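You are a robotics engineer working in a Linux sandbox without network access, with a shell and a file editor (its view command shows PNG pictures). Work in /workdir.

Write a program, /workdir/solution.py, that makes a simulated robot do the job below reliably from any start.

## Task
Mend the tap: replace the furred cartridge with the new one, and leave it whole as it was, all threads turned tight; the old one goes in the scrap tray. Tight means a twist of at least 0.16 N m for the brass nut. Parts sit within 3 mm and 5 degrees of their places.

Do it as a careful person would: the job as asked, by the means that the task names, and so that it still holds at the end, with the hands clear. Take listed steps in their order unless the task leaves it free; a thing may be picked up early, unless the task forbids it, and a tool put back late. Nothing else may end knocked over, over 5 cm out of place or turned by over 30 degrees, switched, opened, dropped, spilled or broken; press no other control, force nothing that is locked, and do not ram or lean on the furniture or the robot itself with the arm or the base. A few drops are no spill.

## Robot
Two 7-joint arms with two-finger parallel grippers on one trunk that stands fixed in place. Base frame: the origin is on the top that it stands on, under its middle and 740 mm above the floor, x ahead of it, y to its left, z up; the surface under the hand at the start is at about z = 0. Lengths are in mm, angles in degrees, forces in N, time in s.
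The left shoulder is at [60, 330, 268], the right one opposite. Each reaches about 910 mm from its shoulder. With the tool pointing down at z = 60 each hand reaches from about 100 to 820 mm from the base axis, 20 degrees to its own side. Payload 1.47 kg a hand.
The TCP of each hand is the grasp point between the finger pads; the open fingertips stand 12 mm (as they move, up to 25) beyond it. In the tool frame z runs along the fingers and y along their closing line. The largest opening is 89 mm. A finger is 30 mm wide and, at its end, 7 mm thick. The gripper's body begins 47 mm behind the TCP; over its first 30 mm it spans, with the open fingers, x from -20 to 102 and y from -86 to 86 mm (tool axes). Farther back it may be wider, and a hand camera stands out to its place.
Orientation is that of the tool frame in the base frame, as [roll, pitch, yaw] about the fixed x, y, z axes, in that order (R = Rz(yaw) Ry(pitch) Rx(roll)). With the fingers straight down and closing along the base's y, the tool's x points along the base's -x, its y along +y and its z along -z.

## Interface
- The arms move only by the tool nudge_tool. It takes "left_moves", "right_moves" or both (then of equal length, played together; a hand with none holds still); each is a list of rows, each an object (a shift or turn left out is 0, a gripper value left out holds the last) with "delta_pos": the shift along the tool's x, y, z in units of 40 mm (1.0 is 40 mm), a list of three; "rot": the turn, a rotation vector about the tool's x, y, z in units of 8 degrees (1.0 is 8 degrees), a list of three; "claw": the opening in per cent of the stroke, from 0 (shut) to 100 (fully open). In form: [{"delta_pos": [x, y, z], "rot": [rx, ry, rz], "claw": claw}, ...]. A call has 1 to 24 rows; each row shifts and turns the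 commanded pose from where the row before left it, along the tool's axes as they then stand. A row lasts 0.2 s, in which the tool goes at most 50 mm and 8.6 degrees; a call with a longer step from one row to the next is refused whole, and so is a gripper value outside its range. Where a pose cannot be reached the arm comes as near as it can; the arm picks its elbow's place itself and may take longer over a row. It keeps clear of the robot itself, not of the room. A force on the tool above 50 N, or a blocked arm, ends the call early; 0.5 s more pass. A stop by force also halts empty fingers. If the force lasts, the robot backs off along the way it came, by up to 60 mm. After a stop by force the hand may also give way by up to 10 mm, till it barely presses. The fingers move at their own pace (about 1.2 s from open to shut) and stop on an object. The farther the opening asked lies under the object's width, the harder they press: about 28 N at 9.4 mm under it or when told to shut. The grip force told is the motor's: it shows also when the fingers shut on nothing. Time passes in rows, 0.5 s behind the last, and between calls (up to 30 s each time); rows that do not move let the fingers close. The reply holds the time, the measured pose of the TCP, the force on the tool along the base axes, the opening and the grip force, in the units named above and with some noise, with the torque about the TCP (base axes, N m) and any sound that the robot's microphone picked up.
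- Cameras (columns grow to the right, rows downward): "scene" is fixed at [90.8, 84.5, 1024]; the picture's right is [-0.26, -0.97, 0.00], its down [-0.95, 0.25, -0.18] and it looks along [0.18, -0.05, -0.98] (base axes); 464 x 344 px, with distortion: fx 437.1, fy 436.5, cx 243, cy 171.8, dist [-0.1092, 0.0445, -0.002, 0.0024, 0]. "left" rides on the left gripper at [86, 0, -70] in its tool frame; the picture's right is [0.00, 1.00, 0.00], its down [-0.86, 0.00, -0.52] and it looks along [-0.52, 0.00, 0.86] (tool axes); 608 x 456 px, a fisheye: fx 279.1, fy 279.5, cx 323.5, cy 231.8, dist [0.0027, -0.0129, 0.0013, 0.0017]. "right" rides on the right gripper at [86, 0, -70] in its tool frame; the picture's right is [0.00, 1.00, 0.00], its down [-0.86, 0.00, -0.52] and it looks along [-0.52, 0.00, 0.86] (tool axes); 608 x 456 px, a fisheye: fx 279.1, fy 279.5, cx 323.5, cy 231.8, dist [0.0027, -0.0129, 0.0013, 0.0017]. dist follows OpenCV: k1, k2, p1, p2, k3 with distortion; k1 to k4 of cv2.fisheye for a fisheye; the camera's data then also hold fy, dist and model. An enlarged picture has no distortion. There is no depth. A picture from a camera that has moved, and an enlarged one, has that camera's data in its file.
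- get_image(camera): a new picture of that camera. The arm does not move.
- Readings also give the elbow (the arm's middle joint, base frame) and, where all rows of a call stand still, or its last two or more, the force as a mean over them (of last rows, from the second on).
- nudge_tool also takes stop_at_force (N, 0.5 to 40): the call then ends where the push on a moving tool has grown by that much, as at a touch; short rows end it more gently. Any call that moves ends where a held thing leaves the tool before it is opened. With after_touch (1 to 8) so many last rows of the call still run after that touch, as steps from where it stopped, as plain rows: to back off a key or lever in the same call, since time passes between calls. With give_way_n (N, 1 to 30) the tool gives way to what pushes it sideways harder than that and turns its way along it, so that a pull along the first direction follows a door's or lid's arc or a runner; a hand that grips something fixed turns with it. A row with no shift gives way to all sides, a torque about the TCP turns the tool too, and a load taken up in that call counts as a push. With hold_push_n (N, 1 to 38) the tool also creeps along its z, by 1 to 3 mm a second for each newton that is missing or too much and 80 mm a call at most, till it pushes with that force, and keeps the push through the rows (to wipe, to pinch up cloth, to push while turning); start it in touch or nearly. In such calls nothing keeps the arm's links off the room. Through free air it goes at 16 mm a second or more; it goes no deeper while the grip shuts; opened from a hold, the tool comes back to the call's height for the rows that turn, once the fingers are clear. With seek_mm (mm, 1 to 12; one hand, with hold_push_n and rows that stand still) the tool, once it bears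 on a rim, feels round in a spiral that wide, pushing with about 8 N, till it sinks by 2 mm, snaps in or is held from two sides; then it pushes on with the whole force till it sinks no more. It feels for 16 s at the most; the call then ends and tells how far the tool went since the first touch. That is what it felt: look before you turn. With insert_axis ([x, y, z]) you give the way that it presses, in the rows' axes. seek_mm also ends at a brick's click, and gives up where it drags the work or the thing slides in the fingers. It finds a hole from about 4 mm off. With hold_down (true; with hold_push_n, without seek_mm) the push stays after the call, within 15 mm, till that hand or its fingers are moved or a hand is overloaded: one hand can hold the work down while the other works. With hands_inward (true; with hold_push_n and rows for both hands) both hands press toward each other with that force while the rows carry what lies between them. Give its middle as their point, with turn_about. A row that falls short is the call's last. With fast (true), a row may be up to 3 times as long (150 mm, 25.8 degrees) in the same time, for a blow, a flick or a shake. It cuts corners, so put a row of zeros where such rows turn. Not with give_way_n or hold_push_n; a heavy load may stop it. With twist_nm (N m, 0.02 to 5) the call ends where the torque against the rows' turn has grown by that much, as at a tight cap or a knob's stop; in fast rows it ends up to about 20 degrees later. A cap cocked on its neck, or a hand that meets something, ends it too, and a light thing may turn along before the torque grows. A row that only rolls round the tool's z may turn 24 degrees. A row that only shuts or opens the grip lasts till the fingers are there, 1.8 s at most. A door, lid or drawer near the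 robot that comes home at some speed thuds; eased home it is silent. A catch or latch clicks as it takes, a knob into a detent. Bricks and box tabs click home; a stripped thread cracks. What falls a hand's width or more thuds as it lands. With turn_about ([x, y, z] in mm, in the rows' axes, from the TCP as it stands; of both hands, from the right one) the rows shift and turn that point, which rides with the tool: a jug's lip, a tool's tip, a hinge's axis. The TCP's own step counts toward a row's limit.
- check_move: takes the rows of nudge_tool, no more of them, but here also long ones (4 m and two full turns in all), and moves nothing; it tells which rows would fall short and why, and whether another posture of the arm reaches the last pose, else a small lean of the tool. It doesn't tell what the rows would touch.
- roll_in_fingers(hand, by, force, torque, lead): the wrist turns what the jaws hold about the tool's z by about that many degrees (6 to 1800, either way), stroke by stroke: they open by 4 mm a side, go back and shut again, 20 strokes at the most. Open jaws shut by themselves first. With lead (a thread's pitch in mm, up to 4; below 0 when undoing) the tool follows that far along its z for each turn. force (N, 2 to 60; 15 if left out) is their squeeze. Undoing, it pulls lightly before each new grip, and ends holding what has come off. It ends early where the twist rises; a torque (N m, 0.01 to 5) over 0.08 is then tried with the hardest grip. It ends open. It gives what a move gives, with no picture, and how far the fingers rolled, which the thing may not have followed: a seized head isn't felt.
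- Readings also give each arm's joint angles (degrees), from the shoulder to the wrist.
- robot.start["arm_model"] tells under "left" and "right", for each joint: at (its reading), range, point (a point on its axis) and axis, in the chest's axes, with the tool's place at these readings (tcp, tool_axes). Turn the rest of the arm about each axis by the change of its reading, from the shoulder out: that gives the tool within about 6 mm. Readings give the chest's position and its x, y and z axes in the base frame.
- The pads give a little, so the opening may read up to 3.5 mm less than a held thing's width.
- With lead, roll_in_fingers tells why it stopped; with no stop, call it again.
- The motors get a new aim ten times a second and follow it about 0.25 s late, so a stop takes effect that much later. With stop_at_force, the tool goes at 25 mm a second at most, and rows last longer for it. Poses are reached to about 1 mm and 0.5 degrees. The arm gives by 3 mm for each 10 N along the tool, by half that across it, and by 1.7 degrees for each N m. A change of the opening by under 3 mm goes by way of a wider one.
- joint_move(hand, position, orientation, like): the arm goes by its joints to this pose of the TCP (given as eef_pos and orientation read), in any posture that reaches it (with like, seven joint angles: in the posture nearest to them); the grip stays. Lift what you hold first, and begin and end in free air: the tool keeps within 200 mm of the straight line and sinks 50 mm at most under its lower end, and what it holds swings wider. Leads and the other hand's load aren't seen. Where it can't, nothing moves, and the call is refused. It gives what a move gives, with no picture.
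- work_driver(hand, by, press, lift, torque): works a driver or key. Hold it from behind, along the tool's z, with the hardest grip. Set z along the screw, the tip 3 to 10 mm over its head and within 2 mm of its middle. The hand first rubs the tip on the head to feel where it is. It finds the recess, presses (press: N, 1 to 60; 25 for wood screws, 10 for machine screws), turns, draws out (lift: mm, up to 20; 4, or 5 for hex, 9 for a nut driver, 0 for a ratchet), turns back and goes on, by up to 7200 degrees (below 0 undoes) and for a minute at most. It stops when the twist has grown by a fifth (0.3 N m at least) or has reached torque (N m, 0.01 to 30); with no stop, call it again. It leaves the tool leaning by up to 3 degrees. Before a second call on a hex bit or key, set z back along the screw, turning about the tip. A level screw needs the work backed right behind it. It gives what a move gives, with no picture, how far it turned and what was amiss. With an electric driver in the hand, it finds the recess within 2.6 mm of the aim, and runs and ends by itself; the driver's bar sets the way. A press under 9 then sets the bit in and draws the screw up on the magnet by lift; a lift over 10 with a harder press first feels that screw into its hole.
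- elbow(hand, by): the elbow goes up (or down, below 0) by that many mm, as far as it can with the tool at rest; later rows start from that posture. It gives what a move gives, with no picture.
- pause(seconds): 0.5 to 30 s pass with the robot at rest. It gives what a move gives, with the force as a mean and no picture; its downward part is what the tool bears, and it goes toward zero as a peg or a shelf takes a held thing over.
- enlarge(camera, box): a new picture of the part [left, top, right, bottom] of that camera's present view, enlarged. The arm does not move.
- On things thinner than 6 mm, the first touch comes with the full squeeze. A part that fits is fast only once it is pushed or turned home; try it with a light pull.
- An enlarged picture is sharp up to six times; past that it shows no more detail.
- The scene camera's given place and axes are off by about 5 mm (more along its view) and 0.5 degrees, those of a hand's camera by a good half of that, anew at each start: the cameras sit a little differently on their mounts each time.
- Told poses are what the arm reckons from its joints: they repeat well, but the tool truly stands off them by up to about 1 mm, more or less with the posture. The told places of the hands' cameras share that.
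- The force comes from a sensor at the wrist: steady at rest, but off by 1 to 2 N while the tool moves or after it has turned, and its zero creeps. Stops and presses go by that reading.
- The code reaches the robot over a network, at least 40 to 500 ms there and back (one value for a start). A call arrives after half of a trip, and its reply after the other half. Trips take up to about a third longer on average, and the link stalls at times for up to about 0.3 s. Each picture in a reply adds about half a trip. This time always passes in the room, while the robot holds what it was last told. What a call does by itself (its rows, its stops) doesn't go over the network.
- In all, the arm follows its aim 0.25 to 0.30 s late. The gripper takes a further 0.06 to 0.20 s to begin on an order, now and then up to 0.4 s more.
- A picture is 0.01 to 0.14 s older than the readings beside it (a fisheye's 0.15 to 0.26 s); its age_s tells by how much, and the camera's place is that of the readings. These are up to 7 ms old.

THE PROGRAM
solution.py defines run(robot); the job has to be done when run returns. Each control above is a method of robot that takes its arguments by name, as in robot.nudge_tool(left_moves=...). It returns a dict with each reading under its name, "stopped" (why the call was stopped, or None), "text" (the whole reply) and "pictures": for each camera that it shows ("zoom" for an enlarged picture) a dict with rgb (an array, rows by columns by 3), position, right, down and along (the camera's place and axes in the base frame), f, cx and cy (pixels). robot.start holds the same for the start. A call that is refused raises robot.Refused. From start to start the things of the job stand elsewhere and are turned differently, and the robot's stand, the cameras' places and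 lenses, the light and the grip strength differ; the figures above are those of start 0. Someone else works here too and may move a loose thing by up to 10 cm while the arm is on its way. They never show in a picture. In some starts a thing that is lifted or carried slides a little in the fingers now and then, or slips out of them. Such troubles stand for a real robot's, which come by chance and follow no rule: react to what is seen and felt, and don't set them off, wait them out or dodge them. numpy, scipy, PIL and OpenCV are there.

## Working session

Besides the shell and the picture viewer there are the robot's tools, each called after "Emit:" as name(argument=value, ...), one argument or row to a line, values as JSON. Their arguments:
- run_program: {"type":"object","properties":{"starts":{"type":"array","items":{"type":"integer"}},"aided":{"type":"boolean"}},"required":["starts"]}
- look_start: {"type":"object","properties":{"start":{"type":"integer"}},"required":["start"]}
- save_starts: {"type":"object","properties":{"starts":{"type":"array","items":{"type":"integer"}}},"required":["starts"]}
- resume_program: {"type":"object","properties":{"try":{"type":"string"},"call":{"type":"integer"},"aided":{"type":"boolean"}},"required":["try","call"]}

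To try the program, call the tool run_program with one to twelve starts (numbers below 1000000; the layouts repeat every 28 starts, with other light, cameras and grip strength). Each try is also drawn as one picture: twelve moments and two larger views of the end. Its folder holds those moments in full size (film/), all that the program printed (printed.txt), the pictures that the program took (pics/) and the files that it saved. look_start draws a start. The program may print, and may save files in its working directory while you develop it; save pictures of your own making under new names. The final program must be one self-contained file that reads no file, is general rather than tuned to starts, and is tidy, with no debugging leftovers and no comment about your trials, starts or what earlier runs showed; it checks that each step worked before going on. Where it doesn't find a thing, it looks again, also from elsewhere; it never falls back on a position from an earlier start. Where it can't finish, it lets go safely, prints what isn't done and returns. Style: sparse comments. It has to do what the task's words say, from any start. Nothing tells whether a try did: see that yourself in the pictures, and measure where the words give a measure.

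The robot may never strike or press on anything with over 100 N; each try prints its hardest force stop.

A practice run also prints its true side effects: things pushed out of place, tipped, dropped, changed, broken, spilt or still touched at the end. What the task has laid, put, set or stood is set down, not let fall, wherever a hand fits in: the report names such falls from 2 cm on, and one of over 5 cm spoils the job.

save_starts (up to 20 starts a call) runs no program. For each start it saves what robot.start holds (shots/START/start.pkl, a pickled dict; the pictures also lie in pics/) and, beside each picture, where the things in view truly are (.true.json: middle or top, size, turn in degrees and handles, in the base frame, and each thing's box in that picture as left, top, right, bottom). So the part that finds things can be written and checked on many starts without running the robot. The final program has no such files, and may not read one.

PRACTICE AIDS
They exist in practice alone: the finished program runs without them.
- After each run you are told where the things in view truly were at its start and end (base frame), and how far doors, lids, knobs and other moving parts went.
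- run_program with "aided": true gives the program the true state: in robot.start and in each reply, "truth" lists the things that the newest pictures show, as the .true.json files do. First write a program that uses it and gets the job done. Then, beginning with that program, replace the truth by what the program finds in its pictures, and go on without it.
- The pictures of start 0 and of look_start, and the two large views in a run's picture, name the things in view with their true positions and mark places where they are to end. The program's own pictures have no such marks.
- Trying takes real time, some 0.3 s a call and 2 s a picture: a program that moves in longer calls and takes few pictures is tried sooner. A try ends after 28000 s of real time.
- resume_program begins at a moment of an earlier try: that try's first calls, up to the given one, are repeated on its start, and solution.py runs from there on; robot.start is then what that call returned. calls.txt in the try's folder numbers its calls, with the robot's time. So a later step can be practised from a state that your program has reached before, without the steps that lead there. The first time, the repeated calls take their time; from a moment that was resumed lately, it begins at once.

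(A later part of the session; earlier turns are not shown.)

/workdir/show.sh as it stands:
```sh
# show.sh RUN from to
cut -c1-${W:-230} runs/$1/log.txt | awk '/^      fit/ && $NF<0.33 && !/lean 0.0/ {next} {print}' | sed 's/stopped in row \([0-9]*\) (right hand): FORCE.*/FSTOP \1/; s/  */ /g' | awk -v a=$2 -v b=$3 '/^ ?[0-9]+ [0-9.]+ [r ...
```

Emit:
run_program(
  starts=[112,113,114,115,116,117,118,119,120,121,122,123],
  aided=true,
)

```text
start 112: the program ran to its end; ended at 855 s after 293 calls; force stops 0; side effects: mixer lever was dropped, not set down; picture: runs/030_start112/film.png
truly, at the start (base frame, mm): mixer tap middle [321.0, 179.0, 72.0], turned -96.0 degrees; new cartridge middle [377.0, -71.0, 50.0], turned 25.0 degrees; chrome shroud middle [316.0, 131.0, 146.0], turned -96.0 degrees; tap lever middle [320.0, 165.0, 181.0], turned -96.0 degrees; lever cap middle [316.0, 131.0, 198.0], turned -96.0 degrees; scrap tray top [267.0, -156.0, 12.0], turned 79.0 degrees; mixer tap leaflet middle [612.0, 118.0, 133.0], turned -91.0 degrees; blue work board middle [343.0, 94.0, 4.0], turned -89.0 degrees; scrap tray middle [267.0, -156.0, 22.0], turned 79.0 degrees
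truly, at the end (base frame, mm): mixer tap middle [321.0, 179.0, 72.0], turned -96.0 degrees; new cartridge middle [393.0, -75.0, 50.0], turned 34.0 degrees; chrome shroud middle [316.0, 131.0, 146.0], turned -96.0 degrees; tap lever middle [372.0, -23.0, 25.0], turned -108.0 degrees; lever cap middle [384.0, -228.0, 7.0], turned -96.0 degrees; furred cartridge middle [316.0, 132.0, 159.0], turned -96.0 degrees; scrap tray top [244.0, -88.0, 12.0], turned 129.0 degrees
76 !! drop mount lever [ 296.4 -204.7  167.3]
78 lever on 0: it slipped out of the fingers; trying again
99 !! moved tap lever [371.0, -5.0, 355.0] [372.0, -5.0, 345.0] 1
154 !! moved scrap tray [260.0, -124.0, 22.0] [254.0, -103.0, 22.0] 0
154 !! drop mount lever [ 291.9 -210.7  162. ]
156 lever on 1: it slipped out of the fingers; trying again
170 lever on 1: the hand did not get there; trying again
206 !! moved scrap tray [254.0, -103.0, 22.0] [244.0, -86.0, 22.0] 0
206 !! drop park lever [250.2 -82.3 245.3]
208 lever off 2: it slipped out of the fingers; trying again
251 !! moved new cartridge [377.0, -71.0, 50.0] [393.0, -74.0, 50.0] 0
251 !! drop mount lever [277.2 -34.9 226.1]
253 lever on 2: it slipped out of the fingers; trying again
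290 Stopped: the lever was not found. Not done: lever on 2
END 293 854.9

start 113: the program ran to its end; ended at 435 s after 161 calls; force stops 0; side effects: none; picture: runs/030_start113/film.png
truly, at the start (base frame, mm): mixer tap middle [276.0, 178.0, 72.0], turned -104.0 degrees; new cartridge middle [95.0, -58.0, 17.0], turned -88.0 degrees; chrome shroud middle [264.0, 132.0, 146.0], turned -104.0 degrees; tap lever middle [273.0, 165.0, 181.0], turned -104.0 degrees; lever cap middle [264.0, 132.0, 198.0], turned -104.0 degrees; scrap tray top [330.0, -94.0, 12.0], turned -87.0 degrees; mixer tap leaflet middle [564.0, 156.0, 133.0], turned -91.0 degrees; scrap tray middle [330.0, -94.0, 22.0], turned -87.0 degrees; blue work board middle [285.0, 124.0, 4.0], turned -87.0 degrees
truly, at the end (base frame, mm): mixer tap middle [276.0, 178.0, 72.0], turned -104.0 degrees; new cartridge middle [95.0, -58.0, 17.0], turned -88.0 degrees; chrome shroud middle [264.0, 132.0, 146.0], turned -104.0 degrees; tap lever middle [269.0, -84.0, 31.0], turned -91.0 degrees; lever cap middle [335.0, -203.0, 7.0], turned -104.0 degrees; furred cartridge middle [265.0, 132.0, 159.0], turned -104.0 degrees; scrap tray top [301.0, -105.0, 12.0], turned -94.0 degrees; scrap tray middle [301.0, -105.0, 22.0], turned -94.0 degrees; blue work board middle [285.0, 124.0, 4.0], turned -87.0 degrees
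52 lever off 0: it slipped out of the fingers; trying again
81 lever off 0: it slipped out of the fingers; trying again
93 lever off 0: the fingers met something; trying again
100 lever off 0: the fingers met something; trying again
107 lever off 0: the fingers met something; trying again
108 !! moved scrap tray [323.0, -97.0, 22.0] [317.0, -100.0, 22.0] 0
114 lever off 0: the fingers met something; trying again
121 lever off 0: the fingers met something; trying again
128 lever off 0: the fingers met something; trying again
135 lever off 0: the fingers met something; trying again
142 lever off 0: the fingers met something; trying again
150 lever off 0: the fingers met something; trying again
158 lever off 0: the fingers met something; trying again
158 Stopped: too many tries came to nothing. Not done: lever off 0, lever on 0, lever off 1, lever on 1, lever off 2, lever on 2
END 161 434.5

start 114: the program ran to its end; ended at 503 s after 223 calls; force stops 0; side effects: none; picture: runs/030_start114/film.png
truly, at the start (base frame, mm): mixer tap middle [318.0, 83.0, 72.0], turned -62.0 degrees; new cartridge middle [261.0, -198.0, 50.0], turned 48.0 degrees; chrome shroud middle [341.0, 41.0, 146.0], turned -62.0 degrees; tap lever middle [325.0, 71.0, 181.0], turned -62.0 degrees; lever cap middle [341.0, 41.0, 198.0], turned -62.0 degrees; scrap tray top [388.0, -137.0, 12.0], turned 74.0 degrees; blue work board middle [325.0, 30.0, 4.0], turned -82.0 degrees; mixer tap leaflet middle [615.0, 30.0, 133.0], turned -90.0 degrees; scrap tray middle [388.0, -137.0, 22.0], turned 74.0 degrees
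truly, at the end (base frame, mm): mixer tap middle [318.0, 83.0, 72.0], turned -62.0 degrees; new cartridge middle [259.0, -200.0, 50.0], turned 48.0 degrees; chrome shroud middle [341.0, 41.0, 146.0], turned -62.0 degrees; tap lever middle [323.0, -319.0, 17.0], turned -63.0 degrees; lever cap middle [407.0, -275.0, 7.0], turned -62.0 degrees; furred cartridge middle [340.0, 42.0, 159.0], turned -62.0 degrees; scrap tray top [398.0, -179.0, 12.0], turned 97.0 degrees; scrap tray middle [398.0, -179.0, 22.0], turned 97.0 degrees
47 !! moved scrap tray [388.0, -137.0, 22.0] [398.0, -179.0, 22.0] 0
47 !! drop park lever [367.4 -53.2 246.1]
49 lever off 0: it slipped out of the fingers; trying again
69 !! moved tap lever [370.0, -7.0, 353.0] [371.0, -7.0, 346.0] 1
127 !! drop park lever [ 340.3 -352.7  137.3]
129 lever off 1: it slipped out of the fingers; trying again
188 !! drop mount lever [ 322.9 -162.   196.1]
190 lever on 1: it slipped out of the fingers; trying again
211 Stopped: it found no way there; nothing moved. Not done: lever on 1, lever off 2, lever on 2
END 222 503.2

start 115: the program ran to its end; ended at 315 s after 128 calls; force stops 0; side effects: none; picture: runs/030_start115/film.png
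truly, at the start (base frame, mm): mixer tap middle [294.0, 254.0, 72.0], turned -71.0 degrees; new cartridge middle [197.0, -41.0, 50.0], turned 105.0 degrees; chrome shroud middle [309.0, 209.0, 146.0], turned -71.0 degrees; tap lever middle [298.0, 241.0, 181.0], turned -71.0 degrees; lever cap middle [309.0, 209.0, 198.0], turned -71.0 degrees; scrap tray top [329.0, 30.0, 12.0], turned -86.0 degrees; mixer tap leaflet middle [563.0, 272.0, 133.0], turned -90.0 degrees
truly, at the end (base frame, mm): mixer tap middle [294.0, 254.0, 72.0], turned -71.0 degrees; new cartridge middle [197.0, -41.0, 50.0], turned 105.0 degrees; chrome shroud middle [309.0, 209.0, 146.0], turned -71.0 degrees; tap lever middle [305.0, 22.0, 30.0], turned -6.0 degrees; lever cap middle [335.0, -204.0, 7.0], turned -71.0 degrees; furred cartridge middle [309.0, 209.0, 159.0], turned -71.0 degrees; scrap tray top [337.0, 36.0, 12.0], turned -96.0 degrees; scrap tray middle [337.0, 36.0, 22.0], turned -96.0 degrees; blue work board middle [312.0, 194.0, 4.0], turned -92.0 degrees; mixer tap leaflet middle [563.0, 272.0, 133.0], turned -90.0 degrees
47 !! drop park lever [316.4   9.7 196.5]
49 lever off 0: it slipped out of the fingers; trying again
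64 !! moved scrap tray [329.0, 28.0, 22.0] [335.0, 33.0, 22.0] 0
64 lever off 0: the fingers did not close on it; trying again
84 lever off 0: the fingers did not close on it; trying again
100 lever off 0: the fingers did not close on it; trying again
125 Stopped: the lever cannot be made out. Not done: lever off 0, lever on 0, lever off 1, lever on 1, lever off 2, lever on 2
END 128 315.0

start 116: the program ran to its end; ended at 447 s after 205 calls; force stops 0; side effects: none; picture: runs/030_start116/film.png
truly, at the start (base frame, mm): mixer tap middle [337.0, 124.0, 72.0], turned -71.0 degrees; new cartridge middle [150.0, -64.0, 17.0], turned 93.0 degrees; chrome shroud middle [353.0, 79.0, 146.0], turned -71.0 degrees; tap lever middle [342.0, 111.0, 181.0], turned -71.0 degrees; lever cap middle [353.0, 79.0, 198.0], turned -71.0 degrees; scrap tray top [385.0, -133.0, 12.0], turned -86.0 degrees; scrap tray middle [385.0, -133.0, 22.0], turned -86.0 degrees; blue work board middle [334.0, 84.0, 4.0], turned -86.0 degrees; mixer tap leaflet middle [615.0, 80.0, 133.0], turned -90.0 degrees
truly, at the end (base frame, mm): mixer tap middle [337.0, 124.0, 72.0], turned -71.0 degrees; new cartridge middle [150.0, -64.0, 17.0], turned 93.0 degrees; chrome shroud middle [353.0, 79.0, 146.0], turned -71.0 degrees; tap lever middle [341.0, 111.0, 180.0], turned -70.0 degrees; lever cap middle [337.0, -252.0, 7.0], turned -71.0 degrees; furred cartridge middle [353.0, 79.0, 159.0], turned -71.0 degrees; scrap tray top [385.0, -133.0, 12.0], turned -86.0 degrees; blue work board middle [334.0, 84.0, 4.0], turned -86.0 degrees; mixer tap leaflet middle [615.0, 80.0, 133.0], turned -90.0 degrees; scrap tray middle [385.0, -133.0, 22.0], turned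 -86.0 degrees
67 !! drop mount lever [352.4  76.2 246.3]
69 lever on 0: it slipped out of the fingers; trying again
120 lever on 1: it slipped out of the fingers; trying again
164 !! drop mount lever [322.8  17.6 248.1]
166 lever on 2: it slipped out of the fingers; trying again
END 205 446.9

start 117: the program ran to its end; ended at 1164 s after 421 calls; force stops 0; side effects: mixer lever was dropped, not set down; picture: runs/030_start117/film.png
truly, at the start (base frame, mm): mixer tap middle [379.0, 247.0, 72.0], turned -85.0 degrees; new cartridge middle [230.0, 8.0, 50.0], turned -106.0 degrees; chrome shroud middle [384.0, 200.0, 146.0], turned -85.0 degrees; tap lever middle [381.0, 234.0, 181.0], turned -85.0 degrees; lever cap middle [384.0, 200.0, 198.0], turned -85.0 degrees; scrap tray top [411.0, 30.0, 12.0], turned -92.0 degrees; scrap tray middle [411.0, 30.0, 22.0], turned -92.0 degrees; mixer tap leaflet middle [609.0, 110.0, 133.0], turned -88.0 degrees; blue work board middle [346.0, 151.0, 4.0], turned -87.0 degrees
truly, at the end (base frame, mm): mixer tap middle [379.0, 247.0, 72.0], turned -85.0 degrees; new cartridge middle [230.0, 8.0, 50.0], turned -106.0 degrees; chrome shroud middle [384.0, 200.0, 146.0], turned -85.0 degrees; tap lever middle [380.0, 235.0, 181.0], turned -85.0 degrees; lever cap middle [334.0, -205.0, 7.0], turned -85.0 degrees; furred cartridge middle [384.0, 200.0, 159.0], turned -85.0 degrees; scrap tray top [453.0, 42.0, 12.0], turned -88.0 degrees; blue work board middle [346.0, 151.0, 4.0], turned -87.0 degrees; mixer tap leaflet middle [611.0, 111.0, 133.0], turned -88.0 degrees; scrap tray middle [453.0, 42.0, 22.0], turned -88.0 degrees
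151 !! drop park lever [348.5 -54.9 183.1]
153 lever off 1: it slipped out of the fingers; trying again
176 BARE False (array([ 408., -264.,    0.]), 62.738192604276705)
179 BARE False (array([300., -60.,   8.]), 62.738192604276705)
201 !! moved tap lever [369.0, -7.0, 354.0] [369.0, -7.0, 345.0] 2
239 !! drop mount lever [378.2  23.6 223.4]
241 lever on 1: it slipped out of the fingers; trying again
266 !! moved tap lever [369.0, -6.0, 352.0] [369.0, -6.0, 343.0] 0
308 !! drop park lever [ 356.6 -132.4  147.2]
310 lever off 2: it slipped out of the fingers; trying again
337 BARE False (array([300., -60.,   8.]), 62.738192604276705)
359 !! moved tap lever [370.0, -6.0, 354.0] [371.0, -6.0, 345.0] 1
397 !! drop mount lever [404.  -56.3 183.6]
399 lever on 2: it slipped out of the fingers; trying again
END 421 1164.0

start 118: the program ran to its end; ended at 491 s after 201 calls; force stops 0; side effects: none; picture: runs/030_start118/film.png
truly, at the start (base frame, mm): mixer tap middle [345.0, 151.0, 72.0], turned -88.0 degrees; new cartridge middle [394.0, -85.0, 50.0], turned 176.0 degrees; chrome shroud middle [347.0, 103.0, 146.0], turned -88.0 degrees; tap lever middle [345.0, 137.0, 181.0], turned -88.0 degrees; lever cap middle [347.0, 103.0, 198.0], turned -88.0 degrees; scrap tray top [297.0, -164.0, 12.0], turned 1.0 degrees; mixer tap leaflet middle [613.0, 54.0, 133.0], turned -90.0 degrees; blue work board middle [346.0, 50.0, 4.0], turned -91.0 degrees; scrap tray middle [297.0, -164.0, 22.0], turned 1.0 degrees
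truly, at the end (base frame, mm): mixer tap middle [345.0, 151.0, 72.0], turned -88.0 degrees; new cartridge middle [394.0, -85.0, 50.0], turned 176.0 degrees; chrome shroud middle [347.0, 103.0, 146.0], turned -88.0 degrees; tap lever middle [290.0, -168.0, 29.0], turned -91.0 degrees; lever cap middle [335.0, -288.0, 7.0], turned -105.0 degrees; furred cartridge middle [347.0, 103.0, 159.0], turned -87.0 degrees; scrap tray top [320.0, -167.0, 12.0], turned -1.0 degrees; scrap tray middle [320.0, -167.0, 22.0], turned -1.0 degrees; blue work board middle [346.0, 50.0, 4.0], turned -91.0 degrees
104 !! drop park lever [ 328.6 -212.9  168.8]
106 lever off 1: it slipped out of the fingers; trying again
118 lever off 1: the fingers did not close on it; trying again
126 lever off 1: the fingers did not close on it; trying again
134 lever off 1: the fingers did not close on it; trying again
142 lever off 1: the fingers did not close on it; trying again
150 lever off 1: the fingers did not close on it; trying again
158 lever off 1: the fingers did not close on it; trying again
166 lever off 1: the fingers did not close on it; trying again
174 lever off 1: the fingers did not close on it; trying again
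182 lever off 1: the fingers did not close on it; trying again
190 lever off 1: the fingers did not close on it; trying again
198 lever off 1: the fingers did not close on it; trying again
198 Stopped: too many tries came to nothing. Not done: lever off 1, lever on 1, lever off 2, lever on 2
END 201 491.1

start 119: the program ran to its end; ended at 478 s after 236 calls; force stops 0; side effects: mixer lever on the floor; mixer lever was dropped, not set down; picture: runs/030_start119/film.png
truly, at the start (base frame, mm): mixer tap middle [279.0, 140.0, 72.0], turned -62.0 degrees; new cartridge middle [182.0, -37.0, 50.0], turned -179.0 degrees; chrome shroud middle [301.0, 98.0, 146.0], turned -62.0 degrees; tap lever middle [286.0, 129.0, 181.0], turned -62.0 degrees; lever cap middle [301.0, 98.0, 198.0], turned -62.0 degrees; scrap tray top [337.0, -123.0, 12.0], turned -87.0 degrees; scrap tray middle [337.0, -123.0, 22.0], turned -87.0 degrees; mixer tap leaflet middle [565.0, 80.0, 133.0], turned -90.0 degrees; blue work board middle [292.0, 95.0, 4.0], turned -87.0 degrees
truly, at the end (base frame, mm): mixer tap middle [279.0, 141.0, 72.0], turned -62.0 degrees; new cartridge middle [182.0, -37.0, 50.0], turned -179.0 degrees; chrome shroud middle [302.0, 99.0, 146.0], turned -62.0 degrees; tap lever middle [-17.0, -1116.0, -730.0], turned 98.0 degrees; lever cap middle [373.0, -238.0, 7.0], turned -62.0 degrees; furred cartridge middle [302.0, 99.0, 159.0], turned -62.0 degrees; scrap tray top [340.0, -135.0, 12.0], turned -80.0 degrees
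137 lever on 0: the fingers met something; trying again
181 !! moved scrap tray [337.0, -123.0, 22.0] [340.0, -135.0, 22.0] 0
181 !! drop park lever [330.5   4.2 245.2]
183 lever off 1: it slipped out of the fingers; trying again
203 !! moved tap lever [370.0, -7.0, 367.0] [370.0, -4.0, 359.0] 22
213 BARE False (array([ 300., -300.,    0.]), 62.738192604276705)
216 BARE False (array([ 480., -252.,    0.]), 62.738192604276705)
219 BARE False (array([ 372., -396.,    0.]), 62.738192604276705)
222 BARE False (array([ 540., -372.,    0.]), 62.738192604276705)
225 BARE False (array([ 264., -456.,    0.]), 62.738192604276705)
225 Stopped: there is no room for the lever. Not done: lever off 1, lever on 1, lever off 2, lever on 2
228 BARE False (array([ 408., -516.,    0.]), 62.738192604276705)
231 BARE False (array([ 192., -528.,    0.]), 62.738192604276705)
236 !! moved tap lever [80.0, -647.0, -197.0] [-17.0, -1116.0, -730.0] 0
END 236 478.1

start 120: the program ran to its end; ended at 526 s after 269 calls; force stops 0; side effects: mixer lever was dropped, not set down; picture: runs/030_start120/film.png
truly, at the start (base frame, mm): mixer tap middle [335.0, 243.0, 72.0], turned -88.0 degrees; new cartridge middle [327.0, 45.0, 50.0], turned -17.0 degrees; chrome shroud middle [337.0, 196.0, 146.0], turned -88.0 degrees; tap lever middle [336.0, 230.0, 181.0], turned -88.0 degrees; lever cap middle [337.0, 196.0, 198.0], turned -88.0 degrees; scrap tray top [215.0, -11.0, 12.0], turned 74.0 degrees; mixer tap leaflet middle [615.0, 130.0, 133.0], turned -90.0 degrees; blue work board middle [336.0, 144.0, 4.0], turned -89.0 degrees; scrap tray middle [215.0, -11.0, 22.0], turned 74.0 degrees
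truly, at the end (base frame, mm): mixer tap middle [335.0, 243.0, 72.0], turned -88.0 degrees; new cartridge middle [327.0, 45.0, 50.0], turned -17.0 degrees; chrome shroud middle [337.0, 196.0, 146.0], turned -88.0 degrees; tap lever middle [250.0, 182.0, 50.0], turned -3.0 degrees; brass nut middle [337.0, 196.0, 144.0], turned -88.0 degrees; lever cap middle [336.0, -203.0, 7.0], turned -88.0 degrees; furred cartridge middle [336.0, 196.0, 159.0], turned -88.0 degrees; scrap tray top [215.0, -11.0, 12.0], turned 74.0 degrees; blue work board middle [336.0, 144.0, 4.0], turned -89.0 degrees; scrap tray middle [215.0, -11.0, 22.0], turned 74.0 degrees; mixer tap leaflet middle [615.0, 130.0, 133.0], turned -90.0 degrees
195 !! drop park lever [331.4  61.5 245.6]
197 lever off 2: it slipped out of the fingers; trying again
206 lever off 2: the hand did not get there; trying again
212 lever off 2: the hand did not get there; trying again
218 lever off 2: the hand did not get there; trying again
224 lever off 2: the hand did not get there; trying again
230 lever off 2: the hand did not get there; trying again
236 lever off 2: the hand did not get there; trying again
242 lever off 2: the hand did not get there; trying again
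248 lever off 2: the hand did not get there; trying again
254 lever off 2: the hand did not get there; trying again
260 lever off 2: the hand did not get there; trying again
266 lever off 2: the hand did not get there; trying again
266 Stopped: too many tries came to nothing. Not done: lever off 2, lever on 2
END 269 525.6

start 121: the program ran to its end; ended at 279 s after 142 calls; force stops 0; side effects: none; picture: runs/030_start121/film.png
truly, at the start (base frame, mm): mixer tap middle [314.0, 140.0, 72.0], turned -94.0 degrees; new cartridge middle [126.0, -88.0, 42.0], turned 49.0 degrees; chrome shroud middle [310.0, 93.0, 146.0], turned -94.0 degrees; tap lever middle [313.0, 127.0, 181.0], turned -94.0 degrees; lever cap middle [310.0, 93.0, 198.0], turned -94.0 degrees; scrap tray top [348.0, -113.0, 12.0], turned -88.0 degrees; mixer tap leaflet middle [565.0, 80.0, 133.0], turned -90.0 degrees; scrap tray middle [348.0, -113.0, 22.0], turned -88.0 degrees; blue work board middle [304.0, 105.0, 4.0], turned -88.0 degrees
truly, at the end (base frame, mm): mixer tap middle [314.0, 140.0, 72.0], turned -94.0 degrees; new cartridge middle [126.0, -88.0, 42.0], turned 49.0 degrees; chrome shroud middle [310.0, 93.0, 146.0], turned -94.0 degrees; tap lever middle [303.0, -534.0, 10.0], turned -95.0 degrees; lever cap middle [336.0, -216.0, 7.0], turned -94.0 degrees; furred cartridge middle [310.0, 92.0, 159.0], turned -94.0 degrees; scrap tray top [345.0, -151.0, 12.0], turned -69.0 degrees
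53 lever off 0: it slipped out of the fingers; trying again
98 !! moved scrap tray [348.0, -113.0, 22.0] [345.0, -150.0, 22.0] 0
98 !! drop park lever [ 312.6 -103.1  187.4]
100 lever off 1: it slipped out of the fingers; trying again
115 BARE False (array([ 432., -240.,    0.]), 62.738192604276705)
118 BARE False (array([ 312., -336.,    0.]), 62.738192604276705)
121 BARE False (array([ 432., -348.,    0.]), 62.738192604276705)
124 BARE False (array([ 540., -240.,    0.]), 62.738192604276705)
127 BARE False (array([ 300., -444.,    0.]), 62.738192604276705)
127 Stopped: there is no room for the lever. Not done: lever off 1, lever on 1, lever off 2, lever on 2
130 BARE False (array([ 540., -348.,    0.]), 62.738192604276705)
133 BARE False (array([ 420., -456.,    0.]), 62.738192604276705)
136 BARE False (array([ 528., -456.,    0.]), 62.738192604276705)
139 BARE False (array([ 192., -528.,    0.]), 62.738192604276705)
END 142 279.1

start 122: the program ran to its end; ended at 473 s after 198 calls; force stops 0; side effects: none; picture: runs/030_start122/film.png
truly, at the start (base frame, mm): mixer tap middle [383.0, 189.0, 72.0], turned -94.0 degrees; new cartridge middle [276.0, -41.0, 50.0], turned 30.0 degrees; chrome shroud middle [380.0, 142.0, 146.0], turned -94.0 degrees; tap lever middle [382.0, 176.0, 181.0], turned -94.0 degrees; lever cap middle [380.0, 142.0, 198.0], turned -94.0 degrees; scrap tray top [380.0, -40.0, 12.0], turned -90.0 degrees; scrap tray middle [380.0, -40.0, 22.0], turned -90.0 degrees; blue work board middle [345.0, 180.0, 4.0], turned -90.0 degrees; mixer tap leaflet middle [615.0, 180.0, 133.0], turned -90.0 degrees
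truly, at the end (base frame, mm): mixer tap middle [383.0, 189.0, 72.0], turned -94.0 degrees; new cartridge middle [276.0, -41.0, 50.0], turned 30.0 degrees; chrome shroud middle [380.0, 142.0, 146.0], turned -94.0 degrees; tap lever middle [382.0, 177.0, 181.0], turned -94.0 degrees; lever cap middle [336.0, -203.0, 7.0], turned -94.0 degrees; furred cartridge middle [380.0, 142.0, 159.0], turned -94.0 degrees; scrap tray top [379.0, -35.0, 12.0], turned -93.0 degrees; blue work board middle [345.0, 180.0, 4.0], turned -90.0 degrees; mixer tap leaflet middle [615.0, 180.0, 133.0], turned -90.0 degrees; scrap tray middle [379.0, -35.0, 22.0], turned -93.0 degrees
94 !! drop mount lever [ 420.2 -205.3  148.9]
96 lever on 1: it slipped out of the fingers; trying again
127 !! drop park lever [ 339.3 -104.9  175. ]
129 lever off 2: it slipped out of the fingers; trying again
151 !! moved tap lever [369.0, -6.0, 355.0] [370.0, -6.0, 347.0] 1
END 198 473.1

start 123: the program ran to its end; ended at 297 s after 146 calls; force stops 0; side effects: none; picture: runs/030_start123/film.png
truly, at the start (base frame, mm): mixer tap middle [258.0, 91.0, 72.0], turned -76.0 degrees; new cartridge middle [205.0, -220.0, 50.0], turned -48.0 degrees; chrome shroud middle [269.0, 45.0, 146.0], turned -76.0 degrees; tap lever middle [261.0, 78.0, 181.0], turned -76.0 degrees; lever cap middle [269.0, 45.0, 198.0], turned -76.0 degrees; scrap tray top [351.0, -188.0, 12.0], turned -84.0 degrees; scrap tray middle [351.0, -188.0, 22.0], turned -84.0 degrees; mixer tap leaflet middle [565.0, 30.0, 133.0], turned -90.0 degrees; blue work board middle [295.0, 28.0, 4.0], turned -84.0 degrees
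truly, at the end (base frame, mm): mixer tap middle [258.0, 91.0, 72.0], turned -76.0 degrees; new cartridge middle [205.0, -220.0, 50.0], turned -48.0 degrees; chrome shroud middle [269.0, 45.0, 146.0], turned -76.0 degrees; tap lever middle [474.0, -258.0, 20.0], turned -60.0 degrees; lever cap middle [355.0, -313.0, 7.0], turned -58.0 degrees; furred cartridge middle [270.0, 46.0, 159.0], turned -75.0 degrees; scrap tray top [352.0, -195.0, 12.0], turned -87.0 degrees; scrap tray middle [352.0, -195.0, 22.0], turned -87.0 degrees; mixer tap leaflet middle [565.0, 30.0, 133.0], turned -90.0 degrees
47 !! moved lever cap [384.0, -286.0, 7.0] [355.0, -313.0, 7.0] 0
47 !! drop park lever [ 416.4 -342.5  138. ]
49 lever off 0: it slipped out of the fingers; trying again
64 BARE False (array([ 300., -336.,    0.]), 62.738192604276705)
80 !! drop mount lever [310.8 -91.1 246.6]
82 lever on 0: it slipped out of the fingers; trying again
115 !! moved scrap tray [351.0, -188.0, 22.0] [352.0, -195.0, 22.0] 0
115 !! drop park lever [ 352.4 -210.7  179.8]
117 lever off 1: it slipped out of the fingers; trying again
134 Stopped: it found no way there; nothing moved. Not done: lever off 1, lever on 1, lever off 2, lever on 2
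END 145 296.8
```

```bash
cd /workdir && W=250 sh show.sh 030_start113 44 110
```

```text
 44 86.5 r [266. 131.9 239.3] e [ 0.45 -0.11 0.3 ] yaw 75.9 lean 0.3 F [ 0. 0.1 -0.1] M [-0.01 0. 0. ] w 60.0 J7 -6 
 45 89.1 r [265.7 131.5 196.1] e [ 0.15 -0.51 -0.84] yaw 75.9 lean 0.4 F [0. 0.1 0.1] M [-0.01 0. 0. ] w 60.0 J7 -5 
 46 91.1 r [265.4 131.5 196.5] e [-0.19 -0.38 -0.23] yaw 75.9 lean 0.4 F [-0.2 0.1 0.1] M [0. 0.03 0. ] w 44.0 J7 -5 
 47 94.1 r [265.2 131.3 232.9] e [-0.39 -0.58 0.53] yaw 75.9 lean 0.4 F [ 0. 0. -0.9] M [-0.02 0. -0.01] w 44.0 J7 -6 
## park lever cpu 14
 49 96.8 r [290.7 -45.3 216.2] e [-24.5 176.99 78.75] yaw 75.8 lean 0.4 F [-0.4 -0.3 -1.4] M [ 0.02 -0.05 0. ] w 44.0 J7 -32 
 50 97.8 r [297.2 -93.2 177. ] e [-18. 129.09 39.55] yaw 75.9 lean 0.4 F [-0.1 0.2 0.1] M [-0.04 -0.01 0. ] w 49.2 J7 -38 heard: thud
!! drop park lever [297.2 -93.2 177. ]
 51 98.8 r [297.2 -93.2 177. ] e [-18. 129.09 39.55] yaw 75.9 lean 0.4 F [-0.2 0.1 -0.1] M [-0.02 -0.03 -0.01] w 49.2 J7 -38 
 52 100.5 r [297.2 -93.2 177. ] e [-18. 129.09 39.55] yaw 75.9 lean 0.4 F [ 0. 0.1 -0.1] M [-0.02 -0.01 0. ] w 0.0 J7 -38 
lever off 0: it slipped out of the fingers; trying again
## let_go cpu 14
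 53 102.1 r [297.2 -93.2 176.9] e [ 0. 0. -0.1] yaw 75.9 lean 0.4 F [-0.1 0.1 0.1] M [-0.02 -0.02 0. ] w 59.6 J7 -38 
 54 103.9 r [298. -93.9 245.4] e [ 0.8 -0.7 -0.05] yaw 75.9 lean 0.4 F [ 0. -0.1 -0.2] M [ 0.01 0. -0.01] w 59.6 J7 -38 
## search lever cpu 14
 55 107.7 r [ 329.6 -219.5 400.3] e [-0.4 0.5 0.3] yaw 165.2 lean 19.8 F [ 0.9 -0.7 1.2] M [ 0.09 0.07 -0.03] w 88.4 J7 -141 
 fit n=57 pos [292.71 -45.28 32.46] lean 23.1 yaw 74.5 match 0.51
 60 133.6 r [329.7 61.2 400.6] e [-0.3 1.2 0.6] yaw 165.2 lean 19.8 F [ 0.7 -0.9 1.4] M [ 0.11 0.04 -0.04] w 88.4 J7 -117 
 fit n=62 pos [296.02 -46.23 21.26] lean 179.0 yaw 79.5 match 0.39
 fit n=62 pos [293.93 -41.04 28.7 ] lean 7.6 yaw 78.6 match 0.49
 fit n=62 pos [293.38 -45.63 32.11] lean 23.2 yaw 79.4 match 0.53
 fit n=64 pos [283.87 243.79 22.76] lean 92.4 yaw -102.5 match 0.33
 fit n=64 pos [302.9 251.53 24.91] lean 86.5 yaw -100.7 match 0.40
 66 169.0 r [293.1 0.1 250.4] e [-0.12 0.4 -0.16] yaw 79.5 lean 23.1 F [ 0. 0.1 -0.3] M [-0.03 0. 0. ] w 59.6 J7 -16 
 fit n=67 pos [292.6 -45.66 32.81] lean 23.5 yaw 77.3 match 0.63
 fit n=67 pos [292.6 -45.59 32.88] lean 23.4 yaw 77.3 match 0.63
 fit n=67 pos [292.43 -38.6 48.74] lean 155.5 yaw 77.2 match 0.63
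 fit n=67 pos [292.42 -38.63 48.7 ] lean 155.5 yaw 77.2 match 0.63
 fit n=67 pos [292.62 -47.21 32.01] lean 26.4 yaw 77.0 match 0.62
 SEEN lever [299.27 -12.61 25.85] yaw 77.2 lean 155.5 true [299.0, -11.0, 29.0] yaw -103.0 tilt 23 @169
 69 178.0 r [297.5 29.1 145.2] e [-0.26 -1.25 5.15] yaw -93.2 lean 5.5 F [-0.1 -0.2 0.4] M [ 0.03 -0.02 0. ] w 33.6 J7 155 
 70 179.8 r [297.9 31. 139.8] e [ 0.14 0.65 -0.25] yaw -100.7 lean 6.3 F [-0.1 -0.2 0.3] M [ 0.03 -0.01 0. ] w 33.6 J7 164 
 fit n=71 pos [292.14 -38.86 48.57] lean 157.6 yaw 77.3 match 0.62
 fit n=71 pos [292.14 -38.87 48.55] lean 157.6 yaw 77.3 match 0.62
 fit n=71 pos [292.57 -45.39 32.62] lean 22.6 yaw 77.6 match 0.71
 fit n=71 pos [292.57 -45.39 32.61] lean 22.6 yaw 77.6 match 0.71
 fit n=71 pos [292.56 -45.39 32.6 ] lean 22.7 yaw 77.6 match 0.71
 SEEN lever [299.07 -10.86 29.25] yaw 77.6 lean 22.7 true [299.0, -11.0, 29.0] yaw -103.0 tilt 23 @180
 73 188.8 r [289.3 0. 251.5] e [-0.28 1.5 0.36] yaw 69.4 lean 22.5 F [-0.4 0.4 -0.8] M [-0.11 -0.04 0.01] w 59.6 J7 -6 
 74 190.7 r [289. -1.5 251.3] e [-0.58 0. 0.16] yaw 77.7 lean 22.5 F [-0.1 0.1 -0.5] M [-0.05 -0.01 0. ] w 59.6 J7 -14 
 fit n=75 pos [292.63 -45.69 32.26] lean 23.6 yaw 77.3 match 0.64
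 fit n=75 pos [292.64 -45.47 32.63] lean 23.6 yaw 77.3 match 0.65
 fit n=75 pos [292.39 -38.39 48.65] lean 155.8 yaw 77.2 match 0.63
 fit n=75 pos [292.39 -38.34 48.74] lean 155.8 yaw 77.2 match 0.63
 fit n=75 pos [292.58 -46.1 32.26] lean 24.8 yaw 77.2 match 0.64
 SEEN lever [299.3 -11.04 28.67] yaw 77.3 lean 23.6 true [299.0, -11.0, 29.0] yaw -103.0 tilt 23 @191
## take lever cpu 76
 76 195.2 r [287.8 49.9 251.2] e [-0.25 0.12 0.02] yaw 77.2 lean 23.4 F [-0.1 0.3 -0.4] M [-0.06 -0.02 0. ] w 59.6 J7 -10 
 77 200.7 r [290. 2.9 143.4] e [-2.15 38.07 87.12] yaw 77.1 lean 23.5 F [0.1 0. 0.2] M [ 0.01 0.02 -0.01] w 59.6 J7 -9 
 78 205.3 r [291.9 -34.3 58.2] e [-0.25 0.87 1.92] yaw 77.1 lean 23.4 F [-0.1 0.2 -0.1] M [-0.03 -0.01 0. ] w 59.6 J7 -8 
 79 207.2 r [291.8 -34.2 58.4] e [-0.29 0.75 1.64] yaw 77.1 lean 23.4 F [-0.1 -0.1 0.2] M [-0.01 -0.02 0. ] w 44.0 J7 -8 
## park lever cpu 76
 81 210.3 r [296.4 -59.1 271.7] e [-18.79 162.06 131.56] yaw 77.0 lean 20.7 F [ 1.8 -1.6 -1.6] M [ 0.07 0.13 -0.06] w 0.0 J7 -19 stopped in row 9 (right hand): the held thing left the tool; the commanded pose is now the measured one
lever off 0: it slipped out of the fingers; trying again
## let_go cpu 77
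 82 212.1 r [294.8 -56.5 272.2] e [-1.6 2.6 0.5] yaw 77.4 lean 20.7 F [ 0.1 -0.1 0. ] M [ 0.02 0.01 -0.01] w 59.6 J7 -19 
 83 213.0 r [294.8 -56.4 272.2] e [-1.6 2.7 0.5] yaw 77.4 lean 20.6 F [ 0.2 -0.1 -0.1] M [ 0.02 0.02 -0.02] w 59.6 J7 -19 
## search lever cpu 77
 84 217.0 r [329.1 59.8 400.3] e [-0.9 -0.2 0.3] yaw 165.0 lean 19.9 F [ 1.2 -0.9 1.5] M [ 0.11 0.09 -0.03] w 88.8 J7 -117 
 fit n=86 pos [ 301.75 -119.17 0.53] lean 3.1 yaw 97.5 match 0.40
 fit n=86 pos [ 300.47 -109.09 15.83] lean 14.4 yaw 96.9 match 0.36
 fit n=86 pos [ 301.25 -111.99 12.36] lean 9.4 yaw 97.7 match 0.53
 fit n=87 pos [ 302.23 -118.62 1.45] lean 3.7 yaw 97.7 match 0.41
 fit n=87 pos [ 300.23 -107.9 18.21] lean 15.0 yaw 96.8 match 0.36
 fit n=87 pos [ 301.03 -111.53 13.35] lean 9.6 yaw 97.0 match 0.47
 fit n=87 pos [ 300.05 -107.17 22.34] lean 12.5 yaw 96.7 match 0.40
 fit n=88 pos [292.42 203.59 41.62] lean 87.5 yaw 78.1 match 0.34
 90 268.5 r [ 301.4 -133.5 140.1] e [ 0.35 -0.75 0.21] yaw 97.8 lean 9.5 F [ 0.3 -0.2 0.7] M [0.02 0.04 0. ] w 59.6 J7 -69 
 fit n=91 pos [ 299.68 -111.59 14.75] lean 8.4 yaw 97.7 match 0.60
 fit n=91 pos [ 299.34 -111.01 16.02] lean 9.2 yaw 97.7 match 0.64
 fit n=91 pos [ 299.52 -113.64 32.42] lean 171.3 yaw 97.4 match 0.54
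 fit n=91 pos [ 299.52 -113.64 32.44] lean 171.3 yaw 97.4 match 0.54
 fit n=91 pos [ 299.53 -111.38 15.12] lean 8.7 yaw 97.7 match 0.61
 SEEN lever [294.9 -79.5 31.29] yaw 97.7 lean 9.2 true [294.0, -79.0, 31.0] yaw -82.0 tilt 10 @268
## take lever cpu 127
 92 272.5 r [ 300.2 -131.6 140.3] e [ 0.32 -0.46 0.34] yaw 97.8 lean 9.0 F [ 0.2 -0.1 0.5] M [0. 0.03 0. ] w 59.6 J7 -69 
 93 276.9 r [ 301.6 -117.7 58.4] e [ 2.15 -2.55 16.92] yaw 97.8 lean 9.0 F [ 0.2 -0.4 3. ] M [-0.06 0.11 0. ] w 60.0 J7 -73 FSTOP 19
lever off 0: the fingers met something; trying again
## let_go cpu 127
 94 278.1 r [ 300.5 -118.5 57.4] e [-1.1 -0.8 -1. ] yaw 97.8 lean 9.0 F [ 0.1 -0.1 0.3] M [-0.01 0.02 0.01] w 68.0 J7 -73 
 95 281.1 r [ 300.1 -118.5 247. ] e [-1.5 -0.8 -0.73] yaw 97.8 lean 9.0 F [-0.2 0.1 -0.4] M [ 0. -0.02 -0.01] w 68.0 J7 -64 
 97 283.7 r [ 300. -130.7 139.9] e [0.13 0.12 0.16] yaw 97.8 lean 9.5 F [0.1 0.2 0. ] M [-0.03 0.02 0. ] w 60.0 J7 -69 
 fit n=98 pos [ 295.62 -112.31 15.73] lean 9.4 yaw 96.8 match 0.63
 fit n=98 pos [ 295.93 -113.51 13.48] lean 7.6 yaw 96.7 match 0.54
 fit n=98 pos [ 295.74 -115. 32. ] lean 171.4 yaw 96.6 match 0.59
 fit n=98 pos [ 295.74 -115.01 31.99] lean 171.4 yaw 96.6 match 0.59
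 fit n=98 pos [ 295.81 -113.54 13.48] lean 7.5 yaw 96.7 match 0.55
 SEEN lever [291.69 -80.78 31.11] yaw 96.8 lean 9.4 true [291.0, -81.0, 31.0] yaw -83.0 tilt 10 @284
## take lever cpu 130
 99 288.1 r [ 295.4 -124.9 139.8] e [ 0.24 -0.07 -0.02] yaw 96.8 lean 9.5 F [ 0.2 -0.2 -0.1] M [0.04 0.02 0. ] w 60.0 J7 -67 
100 292.5 r [ 296. -111. 58.4] e [ 1.22 -2.31 15.91] yaw 96.7 lean 9.3 F [ 0.6 -0.4 2.2] M [-0.08 0.04 0.02] w 60.0 J7 -71 FSTOP 19
lever off 0: the fingers met something; trying again
## let_go cpu 130
101 293.6 r [ 295.1 -111.1 58.2] e [-0.9 -0.1 -0.2] yaw 96.7 lean 9.3 F [-0.2 0.1 0.1] M [-0.03 -0.03 0. ] w 68.0 J7 -71 
102 296.6 r [ 295. -111. 247.7] e [-1. 0. -0.03] yaw 96.7 lean 9.3 F [-0.2 0. 0. ] M [-0.01 -0.03 -0.01] w 68.0 J7 -62 
104 299.6 r [ 301.2 -178.8 142.1] e [-0.37 0.52 0.36] yaw 97.3 lean 29.3 F [-0.1 -0.1 0.6] M [-0.03 -0.02 -0.01] w 60.0 J7 -94 
 fit n=105 pos [ 291.53 -113.35 15.39] lean 9.1 yaw 96.3 match 0.68
 fit n=105 pos [ 291.55 -113.43 15.85] lean 9.1 yaw 96.3 match 0.69
 fit n=105 pos [ 291.69 -115.99 32.25] lean 171.2 yaw 96.1 match 0.59
 fit n=105 pos [ 291.69 -115.99 32.23] lean 171.2 yaw 96.1 match 0.59
 fit n=105 pos [ 291.44 -113.47 15.86] lean 9.0 yaw 96.3 match 0.69
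 SEEN lever [287.96 -81.79 31.07] yaw 96.3 lean 9.1 true [288.0, -81.0, 31.0] yaw -84.0 tilt 10 @300
## take lever cpu 134
106 304.1 r [ 297.1 -176.3 142. ] e [-0. -0.32 0.08] yaw 96.5 lean 29.3 F [ 0.1 -0.1 0.4] M [-0.02 0.01 0. ] w 60.0 J7 -92 
107 309.1 r [ 295.2 -129.3 60.6] e [ 2.98 -7.08 15.7 ] yaw 96.4 lean 29.3 F [0.5 1. 3. ] M [ 0.04 0.06 -0.04] w 60.0 J7 -112 FSTOP 22
lever off 0: the fingers met something; trying again
## let_go cpu 134
 !! moved scrap tray [323.0, -97.0, 22.0] [317.0, -100.0, 22.0] 0
108 310.1 r [ 293. -130.3 59.7] e [-2.2 -1. -0.9] yaw 96.4 lean 29.3 F [ 0.8 -0.1 1.6] M [-0.05 0.04 0.01] w 68.0 J7 -113 
109 313.1 r [ 292.3 -130.8 249.1] e [-2.9 -1.5 -0.47] yaw 96.4 lean 29.4 F [ 0. 0.1 -0.1] M [-0.01 0. 0. ] w 68.0 J7 -76 
```

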